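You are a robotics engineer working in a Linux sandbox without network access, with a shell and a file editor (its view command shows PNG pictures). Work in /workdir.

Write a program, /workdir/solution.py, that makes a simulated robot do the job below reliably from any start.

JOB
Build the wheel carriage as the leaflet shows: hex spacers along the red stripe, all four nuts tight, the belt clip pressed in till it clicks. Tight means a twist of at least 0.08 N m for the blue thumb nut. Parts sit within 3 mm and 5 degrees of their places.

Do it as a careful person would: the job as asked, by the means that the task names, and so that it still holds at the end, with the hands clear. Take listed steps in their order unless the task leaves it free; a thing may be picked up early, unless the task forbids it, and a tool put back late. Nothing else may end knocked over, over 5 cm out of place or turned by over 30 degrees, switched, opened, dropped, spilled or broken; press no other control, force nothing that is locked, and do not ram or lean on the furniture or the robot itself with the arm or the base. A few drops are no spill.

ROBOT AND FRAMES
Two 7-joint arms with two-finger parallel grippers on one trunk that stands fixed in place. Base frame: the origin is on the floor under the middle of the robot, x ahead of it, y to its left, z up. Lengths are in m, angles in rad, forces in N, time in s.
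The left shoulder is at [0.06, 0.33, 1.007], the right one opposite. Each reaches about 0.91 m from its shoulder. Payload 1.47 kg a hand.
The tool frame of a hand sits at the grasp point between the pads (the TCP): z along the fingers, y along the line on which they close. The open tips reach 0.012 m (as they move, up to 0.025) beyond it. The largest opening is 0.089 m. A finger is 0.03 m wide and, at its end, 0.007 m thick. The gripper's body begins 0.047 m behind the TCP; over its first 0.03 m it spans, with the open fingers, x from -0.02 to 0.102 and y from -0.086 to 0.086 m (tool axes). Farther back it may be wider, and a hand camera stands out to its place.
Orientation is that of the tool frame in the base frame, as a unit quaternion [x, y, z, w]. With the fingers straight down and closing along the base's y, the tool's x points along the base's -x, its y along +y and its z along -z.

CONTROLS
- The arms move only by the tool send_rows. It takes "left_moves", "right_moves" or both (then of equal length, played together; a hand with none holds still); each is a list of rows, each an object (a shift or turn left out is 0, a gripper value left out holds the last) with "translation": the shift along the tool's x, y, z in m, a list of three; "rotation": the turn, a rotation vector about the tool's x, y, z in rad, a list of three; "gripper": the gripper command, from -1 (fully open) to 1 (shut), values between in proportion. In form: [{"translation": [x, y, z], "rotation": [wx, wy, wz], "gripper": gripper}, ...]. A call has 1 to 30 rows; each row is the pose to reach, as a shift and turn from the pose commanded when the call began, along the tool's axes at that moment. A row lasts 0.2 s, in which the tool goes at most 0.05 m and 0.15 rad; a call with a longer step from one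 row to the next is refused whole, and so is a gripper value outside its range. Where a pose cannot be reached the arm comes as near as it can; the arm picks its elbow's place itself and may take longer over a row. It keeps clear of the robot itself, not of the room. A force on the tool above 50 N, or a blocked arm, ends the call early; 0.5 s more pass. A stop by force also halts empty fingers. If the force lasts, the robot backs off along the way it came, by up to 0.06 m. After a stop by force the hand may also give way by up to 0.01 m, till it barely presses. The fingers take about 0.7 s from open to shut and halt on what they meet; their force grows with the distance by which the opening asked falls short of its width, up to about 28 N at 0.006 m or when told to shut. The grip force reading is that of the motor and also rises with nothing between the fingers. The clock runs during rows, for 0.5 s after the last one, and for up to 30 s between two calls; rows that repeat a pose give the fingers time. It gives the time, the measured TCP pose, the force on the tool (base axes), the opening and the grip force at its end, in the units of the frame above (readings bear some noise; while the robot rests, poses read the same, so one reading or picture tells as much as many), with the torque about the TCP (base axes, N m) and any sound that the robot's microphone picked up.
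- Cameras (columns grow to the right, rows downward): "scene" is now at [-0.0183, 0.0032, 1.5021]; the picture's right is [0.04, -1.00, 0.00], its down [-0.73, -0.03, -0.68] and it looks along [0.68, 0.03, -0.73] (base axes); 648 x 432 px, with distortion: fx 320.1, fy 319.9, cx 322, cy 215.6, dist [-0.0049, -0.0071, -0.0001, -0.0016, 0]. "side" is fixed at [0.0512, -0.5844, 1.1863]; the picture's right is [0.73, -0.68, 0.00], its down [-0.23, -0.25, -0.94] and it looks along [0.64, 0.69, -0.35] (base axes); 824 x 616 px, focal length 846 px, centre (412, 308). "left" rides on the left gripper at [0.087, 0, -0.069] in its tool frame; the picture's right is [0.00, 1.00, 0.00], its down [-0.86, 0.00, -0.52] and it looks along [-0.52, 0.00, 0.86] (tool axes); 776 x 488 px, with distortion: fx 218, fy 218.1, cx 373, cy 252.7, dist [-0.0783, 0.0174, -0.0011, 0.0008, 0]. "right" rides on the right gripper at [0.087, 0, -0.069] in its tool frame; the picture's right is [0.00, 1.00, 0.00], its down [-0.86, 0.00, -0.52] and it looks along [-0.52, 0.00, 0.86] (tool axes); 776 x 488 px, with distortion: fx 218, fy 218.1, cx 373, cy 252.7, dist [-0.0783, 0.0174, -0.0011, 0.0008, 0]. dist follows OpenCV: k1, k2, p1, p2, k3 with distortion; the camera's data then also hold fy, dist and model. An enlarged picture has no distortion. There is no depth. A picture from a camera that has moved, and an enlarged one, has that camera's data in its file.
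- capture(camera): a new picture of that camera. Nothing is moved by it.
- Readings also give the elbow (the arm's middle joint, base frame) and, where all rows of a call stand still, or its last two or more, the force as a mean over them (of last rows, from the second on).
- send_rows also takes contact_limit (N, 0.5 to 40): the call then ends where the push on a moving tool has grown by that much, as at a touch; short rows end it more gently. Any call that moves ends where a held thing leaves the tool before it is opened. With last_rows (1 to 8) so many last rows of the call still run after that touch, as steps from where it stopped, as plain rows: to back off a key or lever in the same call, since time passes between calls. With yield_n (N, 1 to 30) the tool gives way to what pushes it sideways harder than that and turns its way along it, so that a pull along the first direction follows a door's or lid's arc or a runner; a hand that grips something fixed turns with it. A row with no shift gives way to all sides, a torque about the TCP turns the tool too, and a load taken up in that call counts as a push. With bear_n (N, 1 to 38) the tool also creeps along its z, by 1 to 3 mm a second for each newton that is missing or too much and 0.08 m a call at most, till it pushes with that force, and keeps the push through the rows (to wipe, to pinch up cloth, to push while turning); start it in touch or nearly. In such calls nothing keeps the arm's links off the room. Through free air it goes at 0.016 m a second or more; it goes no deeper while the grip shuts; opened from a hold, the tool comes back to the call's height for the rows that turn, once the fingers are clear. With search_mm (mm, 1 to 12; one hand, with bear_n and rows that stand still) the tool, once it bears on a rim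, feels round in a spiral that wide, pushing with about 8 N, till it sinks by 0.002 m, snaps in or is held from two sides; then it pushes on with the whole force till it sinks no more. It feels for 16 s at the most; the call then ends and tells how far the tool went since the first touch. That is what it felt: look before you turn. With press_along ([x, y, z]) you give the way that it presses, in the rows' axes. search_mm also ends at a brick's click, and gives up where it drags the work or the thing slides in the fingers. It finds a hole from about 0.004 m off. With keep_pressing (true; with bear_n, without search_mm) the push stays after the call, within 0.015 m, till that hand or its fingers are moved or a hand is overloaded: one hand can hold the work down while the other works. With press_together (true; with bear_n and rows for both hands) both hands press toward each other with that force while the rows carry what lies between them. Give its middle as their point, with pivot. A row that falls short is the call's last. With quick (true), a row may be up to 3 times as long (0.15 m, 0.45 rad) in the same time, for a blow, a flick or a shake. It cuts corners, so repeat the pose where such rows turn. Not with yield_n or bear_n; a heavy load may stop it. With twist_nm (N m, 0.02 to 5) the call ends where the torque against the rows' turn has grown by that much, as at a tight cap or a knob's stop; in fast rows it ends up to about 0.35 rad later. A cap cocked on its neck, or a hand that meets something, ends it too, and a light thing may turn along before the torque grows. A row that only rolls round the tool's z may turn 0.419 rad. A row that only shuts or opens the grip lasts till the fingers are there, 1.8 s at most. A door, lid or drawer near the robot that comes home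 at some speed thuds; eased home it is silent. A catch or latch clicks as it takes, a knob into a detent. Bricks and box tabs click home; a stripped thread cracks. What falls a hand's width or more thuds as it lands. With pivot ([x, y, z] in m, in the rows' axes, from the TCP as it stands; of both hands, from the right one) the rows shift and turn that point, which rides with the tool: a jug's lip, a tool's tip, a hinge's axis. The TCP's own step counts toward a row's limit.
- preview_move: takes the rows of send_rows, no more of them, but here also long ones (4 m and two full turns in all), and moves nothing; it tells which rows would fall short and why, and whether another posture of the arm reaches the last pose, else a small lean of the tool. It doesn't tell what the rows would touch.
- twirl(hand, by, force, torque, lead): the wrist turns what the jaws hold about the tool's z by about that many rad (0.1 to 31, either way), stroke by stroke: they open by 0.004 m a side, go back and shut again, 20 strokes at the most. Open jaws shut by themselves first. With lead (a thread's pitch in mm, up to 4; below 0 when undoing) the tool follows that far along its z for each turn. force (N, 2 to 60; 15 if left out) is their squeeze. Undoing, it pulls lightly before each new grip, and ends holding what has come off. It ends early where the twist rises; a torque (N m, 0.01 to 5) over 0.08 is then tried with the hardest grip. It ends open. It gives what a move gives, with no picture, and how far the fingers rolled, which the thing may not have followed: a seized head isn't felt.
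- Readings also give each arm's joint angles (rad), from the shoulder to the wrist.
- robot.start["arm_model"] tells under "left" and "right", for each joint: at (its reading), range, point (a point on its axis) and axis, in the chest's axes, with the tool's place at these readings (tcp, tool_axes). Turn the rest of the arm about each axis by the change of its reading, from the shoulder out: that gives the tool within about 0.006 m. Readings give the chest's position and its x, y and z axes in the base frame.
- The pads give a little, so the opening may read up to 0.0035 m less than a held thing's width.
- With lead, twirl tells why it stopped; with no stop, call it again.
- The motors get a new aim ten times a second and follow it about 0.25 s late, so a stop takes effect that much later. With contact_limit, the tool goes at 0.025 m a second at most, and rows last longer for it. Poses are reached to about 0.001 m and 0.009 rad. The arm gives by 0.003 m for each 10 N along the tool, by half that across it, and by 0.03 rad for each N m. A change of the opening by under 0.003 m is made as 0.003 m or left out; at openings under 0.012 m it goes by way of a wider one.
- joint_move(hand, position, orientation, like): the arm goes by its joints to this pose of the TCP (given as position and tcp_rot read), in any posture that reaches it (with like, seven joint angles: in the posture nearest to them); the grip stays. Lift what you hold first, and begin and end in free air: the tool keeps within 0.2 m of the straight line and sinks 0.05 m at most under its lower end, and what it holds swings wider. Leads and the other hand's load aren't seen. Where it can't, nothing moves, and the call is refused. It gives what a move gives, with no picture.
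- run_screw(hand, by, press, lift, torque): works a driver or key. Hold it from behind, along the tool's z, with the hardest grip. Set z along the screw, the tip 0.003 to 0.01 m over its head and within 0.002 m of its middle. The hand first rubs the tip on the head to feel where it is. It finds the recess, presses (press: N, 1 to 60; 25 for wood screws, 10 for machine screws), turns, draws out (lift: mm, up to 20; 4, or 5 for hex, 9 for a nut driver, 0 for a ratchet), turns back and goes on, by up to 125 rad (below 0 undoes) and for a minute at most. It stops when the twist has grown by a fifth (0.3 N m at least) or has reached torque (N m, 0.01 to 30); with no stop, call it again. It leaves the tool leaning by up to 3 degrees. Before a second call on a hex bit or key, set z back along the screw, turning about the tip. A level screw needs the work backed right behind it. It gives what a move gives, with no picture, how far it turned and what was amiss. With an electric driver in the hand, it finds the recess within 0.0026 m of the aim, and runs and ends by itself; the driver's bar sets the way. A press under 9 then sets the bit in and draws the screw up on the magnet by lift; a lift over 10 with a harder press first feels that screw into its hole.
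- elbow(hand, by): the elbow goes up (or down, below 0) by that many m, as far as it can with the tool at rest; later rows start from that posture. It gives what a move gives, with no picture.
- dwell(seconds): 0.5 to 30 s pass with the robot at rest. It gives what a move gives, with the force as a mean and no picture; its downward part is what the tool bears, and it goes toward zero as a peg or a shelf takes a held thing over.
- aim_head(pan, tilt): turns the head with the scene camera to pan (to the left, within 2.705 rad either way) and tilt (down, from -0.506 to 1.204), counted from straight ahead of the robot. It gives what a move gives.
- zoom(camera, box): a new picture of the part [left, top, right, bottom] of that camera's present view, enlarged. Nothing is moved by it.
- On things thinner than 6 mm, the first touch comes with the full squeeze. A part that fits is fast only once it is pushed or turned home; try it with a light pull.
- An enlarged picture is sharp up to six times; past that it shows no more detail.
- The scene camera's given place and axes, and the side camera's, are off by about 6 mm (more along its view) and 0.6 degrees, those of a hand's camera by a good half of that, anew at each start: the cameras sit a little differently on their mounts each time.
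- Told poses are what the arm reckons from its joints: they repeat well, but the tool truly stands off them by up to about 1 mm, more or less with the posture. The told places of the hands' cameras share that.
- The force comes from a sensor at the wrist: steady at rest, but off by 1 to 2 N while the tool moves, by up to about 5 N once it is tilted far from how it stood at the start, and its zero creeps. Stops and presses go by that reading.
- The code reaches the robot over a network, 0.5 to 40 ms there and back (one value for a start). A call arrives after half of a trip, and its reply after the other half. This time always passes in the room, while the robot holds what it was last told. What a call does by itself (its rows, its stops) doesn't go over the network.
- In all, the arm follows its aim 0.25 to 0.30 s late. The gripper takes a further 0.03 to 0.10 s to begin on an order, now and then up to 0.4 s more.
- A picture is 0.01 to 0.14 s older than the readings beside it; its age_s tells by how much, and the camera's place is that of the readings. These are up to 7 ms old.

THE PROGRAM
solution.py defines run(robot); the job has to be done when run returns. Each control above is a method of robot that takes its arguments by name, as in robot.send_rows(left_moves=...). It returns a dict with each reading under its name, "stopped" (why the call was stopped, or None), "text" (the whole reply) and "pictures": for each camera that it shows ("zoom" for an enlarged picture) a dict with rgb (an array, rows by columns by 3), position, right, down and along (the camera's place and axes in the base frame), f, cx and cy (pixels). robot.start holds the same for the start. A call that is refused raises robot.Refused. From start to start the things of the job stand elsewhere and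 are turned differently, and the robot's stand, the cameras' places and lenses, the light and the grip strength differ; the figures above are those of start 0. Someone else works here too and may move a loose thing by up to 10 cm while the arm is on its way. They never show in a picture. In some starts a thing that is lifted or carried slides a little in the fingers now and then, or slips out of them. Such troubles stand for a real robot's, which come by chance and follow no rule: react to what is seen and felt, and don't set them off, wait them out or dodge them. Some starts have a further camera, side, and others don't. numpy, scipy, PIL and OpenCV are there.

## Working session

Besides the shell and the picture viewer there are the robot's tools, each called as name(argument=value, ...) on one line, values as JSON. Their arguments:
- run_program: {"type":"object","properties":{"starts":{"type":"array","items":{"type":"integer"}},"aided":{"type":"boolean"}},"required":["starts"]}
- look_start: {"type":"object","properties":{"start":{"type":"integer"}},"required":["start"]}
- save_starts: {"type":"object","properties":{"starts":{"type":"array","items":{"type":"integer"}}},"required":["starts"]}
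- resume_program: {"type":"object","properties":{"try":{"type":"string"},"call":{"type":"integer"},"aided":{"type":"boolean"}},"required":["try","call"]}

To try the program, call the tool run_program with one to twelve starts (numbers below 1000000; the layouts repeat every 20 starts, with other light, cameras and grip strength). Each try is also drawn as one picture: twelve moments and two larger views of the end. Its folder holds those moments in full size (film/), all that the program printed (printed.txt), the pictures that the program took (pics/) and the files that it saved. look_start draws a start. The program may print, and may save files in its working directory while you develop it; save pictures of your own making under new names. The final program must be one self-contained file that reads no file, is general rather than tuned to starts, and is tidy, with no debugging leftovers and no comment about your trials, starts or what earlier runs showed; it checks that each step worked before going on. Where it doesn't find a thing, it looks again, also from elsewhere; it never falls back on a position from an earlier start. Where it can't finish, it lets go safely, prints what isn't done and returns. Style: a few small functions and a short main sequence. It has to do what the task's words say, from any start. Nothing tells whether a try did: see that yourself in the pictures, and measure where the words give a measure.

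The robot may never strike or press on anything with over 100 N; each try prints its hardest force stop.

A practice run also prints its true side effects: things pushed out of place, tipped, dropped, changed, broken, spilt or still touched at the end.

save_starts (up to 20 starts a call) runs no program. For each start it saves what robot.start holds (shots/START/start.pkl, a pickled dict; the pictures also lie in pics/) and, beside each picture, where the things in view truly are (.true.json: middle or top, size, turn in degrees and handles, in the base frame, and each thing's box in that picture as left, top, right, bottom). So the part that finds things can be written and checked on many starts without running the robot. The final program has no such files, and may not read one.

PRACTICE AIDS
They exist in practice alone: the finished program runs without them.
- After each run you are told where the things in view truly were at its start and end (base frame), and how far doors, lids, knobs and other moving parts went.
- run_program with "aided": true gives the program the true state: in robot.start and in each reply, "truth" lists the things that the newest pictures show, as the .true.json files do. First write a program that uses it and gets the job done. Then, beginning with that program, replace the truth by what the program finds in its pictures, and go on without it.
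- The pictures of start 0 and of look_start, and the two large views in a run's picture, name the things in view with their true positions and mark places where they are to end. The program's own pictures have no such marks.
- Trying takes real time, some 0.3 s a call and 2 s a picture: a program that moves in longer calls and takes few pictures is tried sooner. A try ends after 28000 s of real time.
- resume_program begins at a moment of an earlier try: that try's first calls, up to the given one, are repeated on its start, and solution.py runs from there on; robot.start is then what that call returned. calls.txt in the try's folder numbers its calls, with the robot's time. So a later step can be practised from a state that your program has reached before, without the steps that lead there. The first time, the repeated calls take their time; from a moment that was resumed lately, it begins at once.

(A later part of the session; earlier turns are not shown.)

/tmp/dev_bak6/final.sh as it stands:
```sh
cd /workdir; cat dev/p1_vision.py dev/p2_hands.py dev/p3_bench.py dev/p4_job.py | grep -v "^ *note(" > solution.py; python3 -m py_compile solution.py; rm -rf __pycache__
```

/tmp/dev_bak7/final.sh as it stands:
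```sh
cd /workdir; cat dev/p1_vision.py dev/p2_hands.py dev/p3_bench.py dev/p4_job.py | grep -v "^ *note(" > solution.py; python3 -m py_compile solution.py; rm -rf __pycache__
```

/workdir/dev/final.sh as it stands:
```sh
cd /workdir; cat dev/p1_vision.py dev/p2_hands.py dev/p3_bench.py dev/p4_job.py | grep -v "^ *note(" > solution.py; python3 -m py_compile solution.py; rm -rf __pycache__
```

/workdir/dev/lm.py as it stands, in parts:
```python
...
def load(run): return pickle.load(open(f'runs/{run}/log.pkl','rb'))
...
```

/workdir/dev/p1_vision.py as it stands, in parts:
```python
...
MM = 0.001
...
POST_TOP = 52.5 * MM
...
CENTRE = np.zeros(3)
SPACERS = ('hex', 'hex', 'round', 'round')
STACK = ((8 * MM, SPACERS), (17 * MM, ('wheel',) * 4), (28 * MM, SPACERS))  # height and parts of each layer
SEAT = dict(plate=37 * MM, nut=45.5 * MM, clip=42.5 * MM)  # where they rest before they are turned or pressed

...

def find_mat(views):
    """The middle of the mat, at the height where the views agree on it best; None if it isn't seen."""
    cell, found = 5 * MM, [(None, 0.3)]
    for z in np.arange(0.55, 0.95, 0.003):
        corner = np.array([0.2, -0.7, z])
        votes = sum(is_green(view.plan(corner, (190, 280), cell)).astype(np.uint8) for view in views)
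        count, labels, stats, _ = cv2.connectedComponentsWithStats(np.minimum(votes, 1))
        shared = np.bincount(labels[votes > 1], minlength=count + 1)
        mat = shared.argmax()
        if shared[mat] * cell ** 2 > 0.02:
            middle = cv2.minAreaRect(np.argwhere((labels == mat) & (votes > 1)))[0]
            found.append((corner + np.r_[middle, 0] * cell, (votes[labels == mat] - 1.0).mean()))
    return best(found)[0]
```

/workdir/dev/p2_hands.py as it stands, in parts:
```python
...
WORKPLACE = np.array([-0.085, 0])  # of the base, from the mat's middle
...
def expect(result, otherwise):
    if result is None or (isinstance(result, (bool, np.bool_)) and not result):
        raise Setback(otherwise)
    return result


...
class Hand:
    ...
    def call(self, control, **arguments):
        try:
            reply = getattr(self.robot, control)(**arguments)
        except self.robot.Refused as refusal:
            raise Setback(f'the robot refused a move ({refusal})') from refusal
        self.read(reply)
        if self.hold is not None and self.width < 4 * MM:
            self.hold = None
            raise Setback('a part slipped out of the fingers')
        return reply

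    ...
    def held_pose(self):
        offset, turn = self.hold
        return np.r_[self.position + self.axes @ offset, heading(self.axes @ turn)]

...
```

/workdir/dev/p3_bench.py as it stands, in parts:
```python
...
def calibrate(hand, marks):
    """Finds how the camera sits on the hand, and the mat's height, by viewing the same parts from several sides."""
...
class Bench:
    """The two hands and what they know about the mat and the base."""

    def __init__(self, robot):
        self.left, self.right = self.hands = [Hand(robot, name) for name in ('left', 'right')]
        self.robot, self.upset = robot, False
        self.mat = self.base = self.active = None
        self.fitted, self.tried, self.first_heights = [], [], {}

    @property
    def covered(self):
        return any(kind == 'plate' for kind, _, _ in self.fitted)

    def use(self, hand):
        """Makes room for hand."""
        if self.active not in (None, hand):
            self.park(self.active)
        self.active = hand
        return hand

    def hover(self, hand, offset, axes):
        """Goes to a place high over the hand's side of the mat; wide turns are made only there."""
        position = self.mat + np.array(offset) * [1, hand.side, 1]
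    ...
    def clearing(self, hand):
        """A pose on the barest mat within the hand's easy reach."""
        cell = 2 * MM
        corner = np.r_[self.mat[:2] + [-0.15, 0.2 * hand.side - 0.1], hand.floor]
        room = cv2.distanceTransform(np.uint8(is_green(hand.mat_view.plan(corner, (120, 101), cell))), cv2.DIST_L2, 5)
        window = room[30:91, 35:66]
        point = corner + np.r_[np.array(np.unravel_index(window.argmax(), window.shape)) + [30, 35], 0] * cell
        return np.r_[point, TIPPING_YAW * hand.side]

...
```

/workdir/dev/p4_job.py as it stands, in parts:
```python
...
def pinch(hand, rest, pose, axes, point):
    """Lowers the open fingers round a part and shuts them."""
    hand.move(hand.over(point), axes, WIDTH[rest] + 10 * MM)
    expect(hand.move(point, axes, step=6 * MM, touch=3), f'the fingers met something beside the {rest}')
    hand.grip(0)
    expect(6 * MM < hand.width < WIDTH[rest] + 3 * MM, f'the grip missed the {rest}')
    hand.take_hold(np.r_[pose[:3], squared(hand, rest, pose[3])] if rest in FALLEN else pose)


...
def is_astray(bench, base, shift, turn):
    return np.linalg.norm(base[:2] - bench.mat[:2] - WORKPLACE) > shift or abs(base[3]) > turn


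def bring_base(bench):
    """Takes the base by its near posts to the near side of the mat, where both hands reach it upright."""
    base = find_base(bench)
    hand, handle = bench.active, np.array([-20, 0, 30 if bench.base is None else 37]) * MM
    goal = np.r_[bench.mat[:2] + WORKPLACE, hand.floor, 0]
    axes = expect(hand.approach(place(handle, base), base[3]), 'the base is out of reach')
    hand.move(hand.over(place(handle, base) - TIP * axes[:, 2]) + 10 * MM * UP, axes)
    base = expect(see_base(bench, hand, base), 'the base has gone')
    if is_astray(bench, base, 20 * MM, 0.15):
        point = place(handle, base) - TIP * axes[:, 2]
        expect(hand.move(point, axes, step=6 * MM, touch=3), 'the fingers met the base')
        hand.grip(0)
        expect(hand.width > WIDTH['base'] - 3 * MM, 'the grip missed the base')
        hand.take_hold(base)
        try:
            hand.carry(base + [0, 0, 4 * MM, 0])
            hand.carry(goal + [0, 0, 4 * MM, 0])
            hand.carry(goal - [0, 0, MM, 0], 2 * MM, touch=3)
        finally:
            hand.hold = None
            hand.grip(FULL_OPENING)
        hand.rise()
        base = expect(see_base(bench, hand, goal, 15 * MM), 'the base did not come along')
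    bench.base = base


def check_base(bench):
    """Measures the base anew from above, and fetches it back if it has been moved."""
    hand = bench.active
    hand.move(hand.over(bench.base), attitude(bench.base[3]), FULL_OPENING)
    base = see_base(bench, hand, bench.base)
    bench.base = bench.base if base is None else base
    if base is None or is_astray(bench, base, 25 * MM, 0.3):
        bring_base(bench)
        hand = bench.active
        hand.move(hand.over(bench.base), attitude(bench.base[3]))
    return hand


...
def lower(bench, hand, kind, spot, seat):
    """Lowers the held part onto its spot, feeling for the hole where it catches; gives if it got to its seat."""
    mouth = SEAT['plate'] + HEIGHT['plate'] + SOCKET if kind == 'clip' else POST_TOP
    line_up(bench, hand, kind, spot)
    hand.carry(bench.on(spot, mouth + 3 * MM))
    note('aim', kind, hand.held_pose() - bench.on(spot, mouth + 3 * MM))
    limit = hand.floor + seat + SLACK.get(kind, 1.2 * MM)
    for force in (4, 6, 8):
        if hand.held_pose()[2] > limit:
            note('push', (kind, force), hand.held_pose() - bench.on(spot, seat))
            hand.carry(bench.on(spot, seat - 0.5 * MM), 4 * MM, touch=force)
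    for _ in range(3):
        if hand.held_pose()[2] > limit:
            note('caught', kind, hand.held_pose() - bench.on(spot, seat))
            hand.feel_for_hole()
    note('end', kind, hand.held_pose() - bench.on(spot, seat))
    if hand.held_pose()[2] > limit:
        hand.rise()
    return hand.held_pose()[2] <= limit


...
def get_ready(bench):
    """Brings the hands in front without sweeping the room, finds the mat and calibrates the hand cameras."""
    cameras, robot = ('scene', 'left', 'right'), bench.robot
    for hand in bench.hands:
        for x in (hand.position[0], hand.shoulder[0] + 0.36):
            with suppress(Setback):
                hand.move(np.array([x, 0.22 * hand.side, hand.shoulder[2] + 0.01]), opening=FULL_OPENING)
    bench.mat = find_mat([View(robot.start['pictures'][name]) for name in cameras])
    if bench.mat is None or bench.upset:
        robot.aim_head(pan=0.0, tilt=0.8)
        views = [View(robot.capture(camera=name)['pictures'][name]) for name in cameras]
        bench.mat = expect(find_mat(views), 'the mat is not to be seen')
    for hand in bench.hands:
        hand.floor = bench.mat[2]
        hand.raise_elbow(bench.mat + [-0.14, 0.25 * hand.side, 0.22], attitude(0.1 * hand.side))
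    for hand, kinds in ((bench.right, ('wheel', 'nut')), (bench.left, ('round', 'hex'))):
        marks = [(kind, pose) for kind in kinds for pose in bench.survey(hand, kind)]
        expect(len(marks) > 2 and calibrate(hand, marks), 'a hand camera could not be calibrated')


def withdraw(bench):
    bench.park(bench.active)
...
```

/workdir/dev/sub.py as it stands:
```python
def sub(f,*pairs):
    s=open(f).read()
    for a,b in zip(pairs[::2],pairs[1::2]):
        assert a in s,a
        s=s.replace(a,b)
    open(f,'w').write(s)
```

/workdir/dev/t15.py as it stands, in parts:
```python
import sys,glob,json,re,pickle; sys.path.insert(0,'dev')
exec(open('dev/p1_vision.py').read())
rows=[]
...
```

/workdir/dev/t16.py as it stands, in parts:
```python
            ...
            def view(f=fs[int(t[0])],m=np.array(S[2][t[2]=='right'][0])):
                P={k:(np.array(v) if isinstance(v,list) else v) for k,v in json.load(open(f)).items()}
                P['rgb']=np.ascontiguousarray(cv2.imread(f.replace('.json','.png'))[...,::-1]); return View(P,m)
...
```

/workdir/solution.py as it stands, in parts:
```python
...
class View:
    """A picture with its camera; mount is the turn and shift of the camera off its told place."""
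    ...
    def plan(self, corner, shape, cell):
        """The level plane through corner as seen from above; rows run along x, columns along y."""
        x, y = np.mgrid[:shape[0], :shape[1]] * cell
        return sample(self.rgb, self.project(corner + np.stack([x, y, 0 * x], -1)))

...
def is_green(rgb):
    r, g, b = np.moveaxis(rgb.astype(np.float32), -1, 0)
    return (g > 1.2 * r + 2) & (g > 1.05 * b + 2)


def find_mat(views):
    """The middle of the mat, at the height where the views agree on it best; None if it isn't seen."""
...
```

View /workdir/dev/m.png

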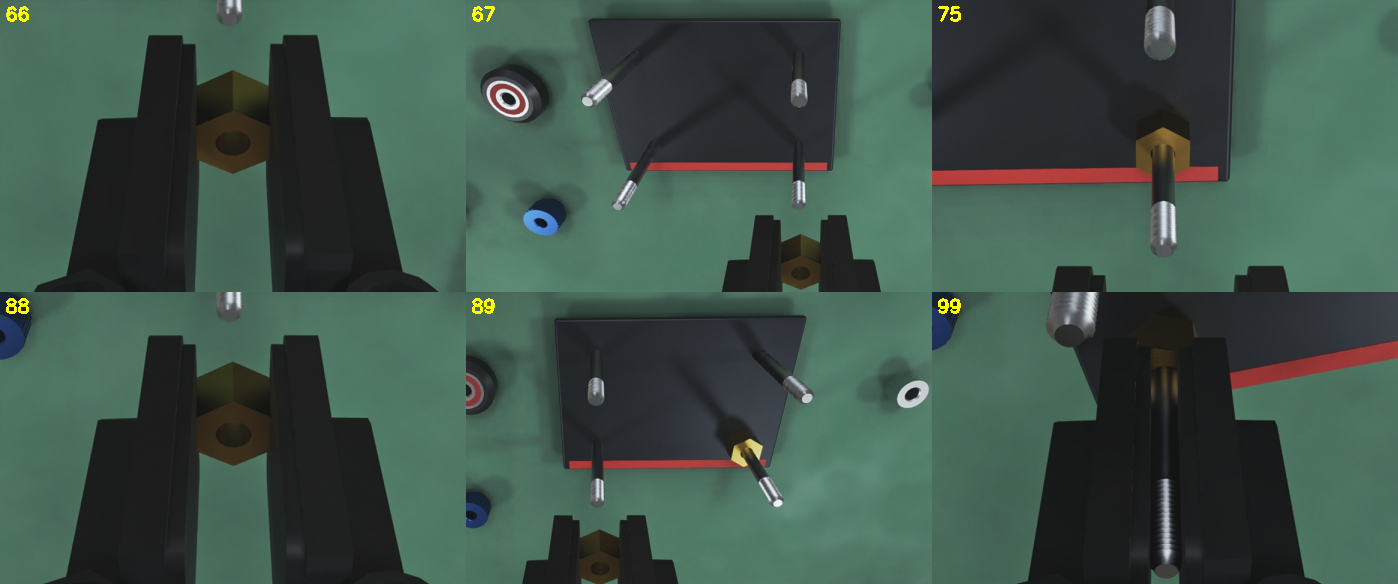

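```bash
cd /workdir; cat > dev/t19.py <<'P'
import sys,json,cv2; sys.path.insert(0,'dev'); sys.path.insert(0,'.')
import numpy as np, solution as S, pp
def sp(run,n):
    p={k:(np.array(v) if isinstance(v,list) else v) for k,v in json.load(open(f'runs/{run}/pics/000_{n}.json')).items()}
    p['rgb']=np.ascontiguousarray(cv2.imread(f'runs/{run}/pics/000_{n}.png')[...,::-1]); return p
def at(views,z):
    cell=5*S.MM; corner=np.array([0.2,-0.7,z])
    votes = sum(S.is_green(view.plan(corner, (190, 280), cell)).astype(np.uint8) for view in views)
    count, labels, stats, _ = cv2.connectedComponentsWithStats(np.minimum(votes, 1))
    shared = np.bincount(labels[votes > 1], minlength=count + 1); mat = shared.argmax()
    r=cv2.minAreaRect(np.argwhere((labels == mat) & (votes > 1)))
    return corner+np.r_[r[0],0]*cell, np.sort(r[1])*5
T={29:(.73,.008),30:(.731,.007),31:(.744,-.003),32:(.742,.011),33:(.74,-.01),34:(.751,.004),35:(.748,-.003),36:(.748,-.007),37:(.748,-.008),38:(.733,-.005),39:(.739,.007),40:(.735,-.013)}
for s,t in T.items():
    run=f'032_start{s}'; V=[S.View(sp(run,n)) for n in ('scene','left','right')]
    m=S.find_mat(V)
    z=[int(l.split()[0]) for l in open(f'runs/{run}/calls.txt') if l.split()[-1]=='zoom']
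    O=[S.View(pp.pic(run,n)) for n in (z[0],z[9])]
    a,sa=at(V,0.748); b,sb=at(V[:1]+O,0.748); c,sc=at(O*2,0.748)
    f=lambda p: np.round((p[:2]-t)*1e3)
    print(s,'now',f(m),round(m[2],3),'| floor',f(a),sa.round(),'| scene+ov',f(b),sb.round(),'| ov',f(c),sc.round())
P
python3 dev/t19.py; rm -rf __pycache__; grep -n "bench.mat\|self.mat\|WORKPLACE" solution.py | cut -c1-150
```

```text
29 now [-25.   3.] 0.751 | floor [-22.   5.] [268. 557.] | scene+ov [-20.   4.] [270. 558.] | ov [-24.   4.] [279. 558.]
30 now [-30.   0.] 0.748 | floor [-30.   0.] [263. 547.] | scene+ov [-23.   1.] [265. 551.] | ov [-23.   0.] [267. 553.]
31 now [-25.  -1.] 0.748 | floor [-25.  -1.] [266. 554.] | scene+ov [-23.  -2.] [267. 552.] | ov [-23.  -0.] [270. 557.]
32 now [-30.   2.] 0.76 | floor [-20.   1.] [267. 560.] | scene+ov [-22.  -1.] [270. 556.] | ov [-21.   4.] [277. 577.]
33 now [-33.   1.] 0.757 | floor [-24.   0.] [269. 552.] | scene+ov [-22.  -0.] [265. 554.] | ov [-25.   1.] [275. 564.]
34 now [1. 6.] 0.724 | floor [-24.   8.] [265. 555.] | scene+ov [-16.   8.] [250. 545.] | ov [-16.   4.] [250. 555.]
35 now [-23.   1.] 0.754 | floor [-16.  -0.] [271. 560.] | scene+ov [-18.  -2.] [273. 565.] | ov [-21.  -2.] [279. 565.]
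36 now [-29.   7.] 0.751 | floor [-26.   5.] [267. 552.] | scene+ov [-25.   6.] [267. 549.] | ov [-26.   1.] [273. 565.]
37 now [-11.  -7.] 0.739 | floor [-20.  -2.] [269. 553.] | scene+ov [-18.  -2.] [266. 553.] | ov [-18.  -3.] [267. 560.]
38 now [-11.  10.] 0.739 | floor [-19.  10.] [268. 552.] | scene+ov [-18.   7.] [268. 546.] | ov [-20.   5.] [271. 564.]
39 now [-27.   0.] 0.754 | floor [-19.   1.] [268. 554.] | scene+ov [-19.   2.] [268. 554.] | ov [-19.  -4.] [270. 565.]
40 now [-32.  -7.] 0.745 | floor [-35.  -4.] [250. 535.] | scene+ov [-25.  -4.] [260. 535.] | ov [-23.   0.] [265. 555.]
376:WORKPLACE = np.array([-0.085, 0])  # of the base, from the mat's middle
425:        self.hold = self.first_view = self.mat_view = None
603:        self.mat = self.base = self.active = None
619:        position = self.mat + np.array(offset) * [1, hand.side, 1]
639:        hand.mat_view = self.look_down(hand, self.mat + [0, 0.12 * hand.side, 0], 2)
645:        middle = np.r_[self.mat[:2] + [0, 0.12 * hand.side], hand.floor + PLATE_STAND * (kind == 'plate'), 0]
652:        corner = np.r_[self.mat[:2] + [-0.15, 0.2 * hand.side - 0.1], hand.floor]
725:            middle = np.r_[bench.mat[:2] + [x, y * hand.side], hand.floor, 0]
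763:    aside = hand.side if abs(guess[1] - bench.mat[1]) < 0.16 else -hand.side
936:            pose = find_stripe(view, np.r_[bench.mat[:2], hand.floor], np.array([0.16, 0.3]))
945:    return np.linalg.norm(base[:2] - bench.mat[:2] - WORKPLACE) > shift or abs(base[3]) > turn
952:    goal = np.r_[bench.mat[:2] + WORKPLACE, hand.floor, 0]
1136:    bench.mat = find_mat([View(robot.start['pictures'][name]) for name in cameras])
1137:    if bench.mat is None or bench.upset:
1140:        bench.mat = expect(find_mat(views), 'the mat is not to be seen')
1142:        hand.floor = bench.mat[2]
1143:        hand.raise_elbow(bench.mat + [-0.14, 0.25 * hand.side, 0.22], attitude(0.1 * hand.side))
```

```bash
cd /workdir; python3 - <<'P'
import sys; sys.path.insert(0,'dev')
from sub import sub
sub('dev/p1_vision.py','''def find_mat(views):
    """The middle of the mat, at the height where the views agree on it best; None if it isn't seen."""
    cell, found = 5 * MM, [(None, 0.3)]
    for z in np.arange(0.55, 0.95, 0.003):
''','''def find_mat(views, heights=np.arange(0.55, 0.95, 0.003)):
    """The middle of the mat, at the height where the views agree on it best; None if it isn't seen."""
    cell, found = 5 * MM, [(None, 0.3)]
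    for z in heights:
''')
sub('dev/p2_hands.py','''WORKPLACE = np.array([-0.085, 0])  # of the base, from the mat's middle
''','''THINNEST = 7 * MM  # every part is thicker than this, a post is thinner
''','self.width < 4 * MM:','self.width < THINNEST:')
sub('dev/p3_bench.py','''    def use(self, hand):''','''    @property
    def workplace(self):
        """The base's pose for the work: at the near side of the mat, where both hands reach all posts upright."""
        return np.array([min(self.mat[0] - 0.085, self.left.shoulder[0] + 0.57), self.mat[1], self.active.floor, 0])

    def use(self, hand):''','room[30:91, 35:66]','room[30:86, 35:66]')
sub('dev/p4_job.py','base[:2] - bench.mat[:2] - WORKPLACE','base[:2] - bench.workplace[:2]',
'''    """Takes the base by its near posts to the near side of the mat, where both hands reach it upright."""''','''    """Takes the base by its near posts to the workplace."""''',
'''    hand, handle = bench.active, np.array([-20, 0, 30 if bench.base is None else 37]) * MM
    goal = np.r_[bench.mat[:2] + WORKPLACE, hand.floor, 0]
''','''    hand, goal, handle = bench.active, bench.workplace, np.array([-20, 0, 30 if bench.base is None else 37]) * MM
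''','is_astray(bench, base, 20 * MM, 0.15)','is_astray(bench, base, 15 * MM, 0.15)','is_astray(bench, base, 25 * MM, 0.3)','is_astray(bench, base, 20 * MM, 0.3)',
'expect(6 * MM < hand.width','expect(THINNEST < hand.width',
'''gives if it got to its seat."""''','''gives if it may be let go."""''',
'''    for _ in range(3):
        if hand.held_pose()[2] > limit:
''','''    if kind in SLIDING:
        limit = hand.floor + POST_TOP - 7 * MM
    for _ in range(3):
        if hand.held_pose()[2] > limit:
''',
'''        expect(len(marks) > 2 and calibrate(hand, marks), 'a hand camera could not be calibrated')
''','''        expect(len(marks) > 2 and calibrate(hand, marks), 'a hand camera could not be calibrated')
    views = [View(hand.mat_view.picture, hand.mount) for hand in bench.hands]
    bench.mat = expect(find_mat(views * 2, [bench.left.floor]), 'the mat is not to be seen')
''')
sub('dev/p1_vision.py','''SPACERS = ('hex', 'hex', 'round', 'round')
''','''SPACERS = ('hex', 'hex', 'round', 'round')
SLIDING = ('round', 'hex', 'wheel')  # once they are on a post, they go down it by themselves
''')
P
grep -n "WORKPLACE" dev/p?_*.py; awk 'length>120 {print FILENAME": "FNR}' dev/p?_*.py; sed -n '/^def lower/,/^def fetch_and/p' dev/p4_job.py; sed -n 470,605p runs/032_start31/calls.txt | awk '{printf "%s:%s:%s ", $1,$2,substr($4,1,1)}'
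```

```text
def lower(bench, hand, kind, spot, seat):
    """Lowers the held part onto its spot, feeling for the hole where it catches; gives if it may be let go."""
    mouth = SEAT['plate'] + HEIGHT['plate'] + SOCKET if kind == 'clip' else POST_TOP
    line_up(bench, hand, kind, spot)
    hand.carry(bench.on(spot, mouth + 3 * MM))
    note('aim', kind, hand.held_pose() - bench.on(spot, mouth + 3 * MM))
    limit = hand.floor + seat + SLACK.get(kind, 1.2 * MM)
    for force in (4, 6, 8):
        if hand.held_pose()[2] > limit:
            note('push', (kind, force), hand.held_pose() - bench.on(spot, seat))
            hand.carry(bench.on(spot, seat - 0.5 * MM), 4 * MM, touch=force)
    if kind in SLIDING:
        limit = hand.floor + POST_TOP - 7 * MM
    for _ in range(3):
        if hand.held_pose()[2] > limit:
            note('caught', kind, hand.held_pose() - bench.on(spot, seat))
            hand.feel_for_hole()
    note('end', kind, hand.held_pose() - bench.on(spot, seat))
    if hand.held_pose()[2] > limit:
        hand.rise()
    return hand.held_pose()[2] <= limit


def fetch_and_seat(bench, kind, spot, seat):
470:897.9:s 471:900.8:s 472:904.8:s 473:908.8:s 474:912.8:s 475:916.8:s 476:916.8:z 477:921.2:s 478:925.2:s 479:929.1:s 480:933.1:s 481:937.1:s 482:939.9:s 483:944.6:s 484:946.3:s 485:949.7:s 486:949.7:z 487:952.4:s 488:954.3:s 489:958.2:s 490:961.2:s 491:964.2:s 492:967.2:s 493:970.2:s 494:973.1:s 495:976.9:s 496:979.9:s 497:982.9:s 498:985.8:s 499:989.6:s 500:993.0:s 501:996.0:s 502:999.0:s 503:1001.9:s 504:1005.3:s 505:1009.1:s 506:1012.2:s 507:1014.5:s 508:1016.5:s 509:1019.3:s 510:1020.3:s 511:1022.0:s 512:1023.8:s 513:1025.0:s 514:1028.4:s 515:1030.3:j 516:1031.5:s 517:1033.2:s 518:1034.6:s 519:1037.7:s 520:1038.5:s 521:1039.3:s 522:1045.9:s 523:1052.4:s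 524:1052.5:z 525:1056.7:s 526:1063.3:s 527:1069.9:s 528:1070.8:j 529:1073.6:s 530:1078.3:s 531:1080.0:s 532:1083.4:s 533:1083.4:z 534:1086.0:s 535:1088.0:s 536:1089.5:s 537:1090.8:s 538:1092.4:s 539:1093.4:s 540:1095.1:s 541:1097.2:s 542:1097.2:z 543:1099.0:s 544:1099.1:z 545:1101.6:s 546:1103.6:s 547:1106.8:s 548:1109.7:s 549:1113.1:s 550:1116.1:s 551:1119.8:s 552:1123.2:s 553:1126.6:s 554:1129.6:s 555:1132.6:s 556:1135.5:s 557:1138.9:s 558:1141.9:s 559:1145.7:s 560:1148.7:s 561:1151.6:s 562:1154.8:s 563:1158.5:s 564:1161.5:s 565:1163.7:s 566:1165.6:s 567:1167.2:s 568:1168.2:s 569:1169.9:s 570:1171.9:s 571:1171.9:z 572:1173.2:s 573:1176.5:s 574:1178.5:j 575:1179.5:s 576:1181.3:s 577:1182.6:s 578:1185.6:s 579:1187.8:s 580:1194.4:s 581:1200.9:s 582:1202.7:j 583:1202.8:z 584:1203.5:z 585:1203.6:z 586:1206.4:s 587:1206.5:z 588:1206.7:z 589:1208.1:s 590:1212.7:s 591:1213.7:s 592:1213.8:z 593:1216.5:s 594:1222.9:s 595:1222.9:z 596:1223.2:z 597:1225.6:s 598:1227.8:s 599:1228.7:s 600:1230.5:s 601:1230.5:z 602:1232.3:s 603:1235.3:s 604:1236.8:s 605:1240.4:s 
```

```bash
cd /workdir; sh dev/final.sh; rm -rf /tmp/dev_bak8; cp -r dev /tmp/dev_bak8; diff /tmp/sol_032.py solution.py | head -90; python3 - <<'P'
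import sys; sys.path.insert(0,'dev'); sys.path.insert(0,'.')
import numpy as np, solution as S, pp
for s in (29,32,34,40):
    run=f'032_start{s}'; z=[int(l.split()[0]) for l in open(f'runs/{run}/calls.txt') if l.split()[-1]=='zoom']
    O=[S.View(pp.pic(run,n)) for n in (z[1],z[10])]
    print(s,S.find_mat(O*2,[0.748]))
P
rm -rf __pycache__
```

```text
34a35
> SLIDING = ('round', 'hex', 'wheel')  # once they are on a post, they go down it by themselves
353c354
< def find_mat(views):
---
> def find_mat(views, heights=np.arange(0.55, 0.95, 0.003)):
356c357
<     for z in np.arange(0.55, 0.95, 0.003):
---
>     for z in heights:
376c377
< WORKPLACE = np.array([-0.085, 0])  # of the base, from the mat's middle
---
> THINNEST = 7 * MM  # every part is thicker than this, a post is thinner
443c444
<         if self.hold is not None and self.width < 4 * MM:
---
>         if self.hold is not None and self.width < THINNEST:
609a611,615
>     @property
>     def workplace(self):
>         """The base's pose for the work: at the near side of the mat, where both hands reach all posts upright."""
>         return np.array([min(self.mat[0] - 0.085, self.left.shoulder[0] + 0.57), self.mat[1], self.active.floor, 0])
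> 
654c660
<         window = room[30:91, 35:66]
---
>         window = room[30:86, 35:66]
842c848
<     expect(6 * MM < hand.width < WIDTH[rest] + 3 * MM, f'the grip missed the {rest}')
---
>     expect(THINNEST < hand.width < WIDTH[rest] + 3 * MM, f'the grip missed the {rest}')
945c951
<     return np.linalg.norm(base[:2] - bench.mat[:2] - WORKPLACE) > shift or abs(base[3]) > turn
---
>     return np.linalg.norm(base[:2] - bench.workplace[:2]) > shift or abs(base[3]) > turn
949c955
<     """Takes the base by its near posts to the near side of the mat, where both hands reach it upright."""
---
>     """Takes the base by its near posts to the workplace."""
951,952c957
<     hand, handle = bench.active, np.array([-20, 0, 30 if bench.base is None else 37]) * MM
<     goal = np.r_[bench.mat[:2] + WORKPLACE, hand.floor, 0]
---
>     hand, goal, handle = bench.active, bench.workplace, np.array([-20, 0, 30 if bench.base is None else 37]) * MM
956c961
<     if is_astray(bench, base, 20 * MM, 0.15):
---
>     if is_astray(bench, base, 15 * MM, 0.15):
980c985
<     if base is None or is_astray(bench, base, 25 * MM, 0.3):
---
>     if base is None or is_astray(bench, base, 20 * MM, 0.3):
1011c1016
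<     """Lowers the held part onto its spot, feeling for the hole where it catches; gives if it got to its seat."""
---
>     """Lowers the held part onto its spot, feeling for the hole where it catches; gives if it may be let go."""
1018a1024,1025
>     if kind in SLIDING:
>         limit = hand.floor + POST_TOP - 7 * MM
1146a1154,1155
>     views = [View(hand.mat_view.picture, hand.mount) for hand in bench.hands]
>     bench.mat = expect(find_mat(views * 2, [bench.left.floor]), 'the mat is not to be seen')
29 [0.70562737 0.01192924 0.748     ]
32 [0.72116295 0.01498451 0.748     ]
34 [0.735  0.0075 0.748 ]
40 [ 0.7125 -0.0125  0.748 ]
```

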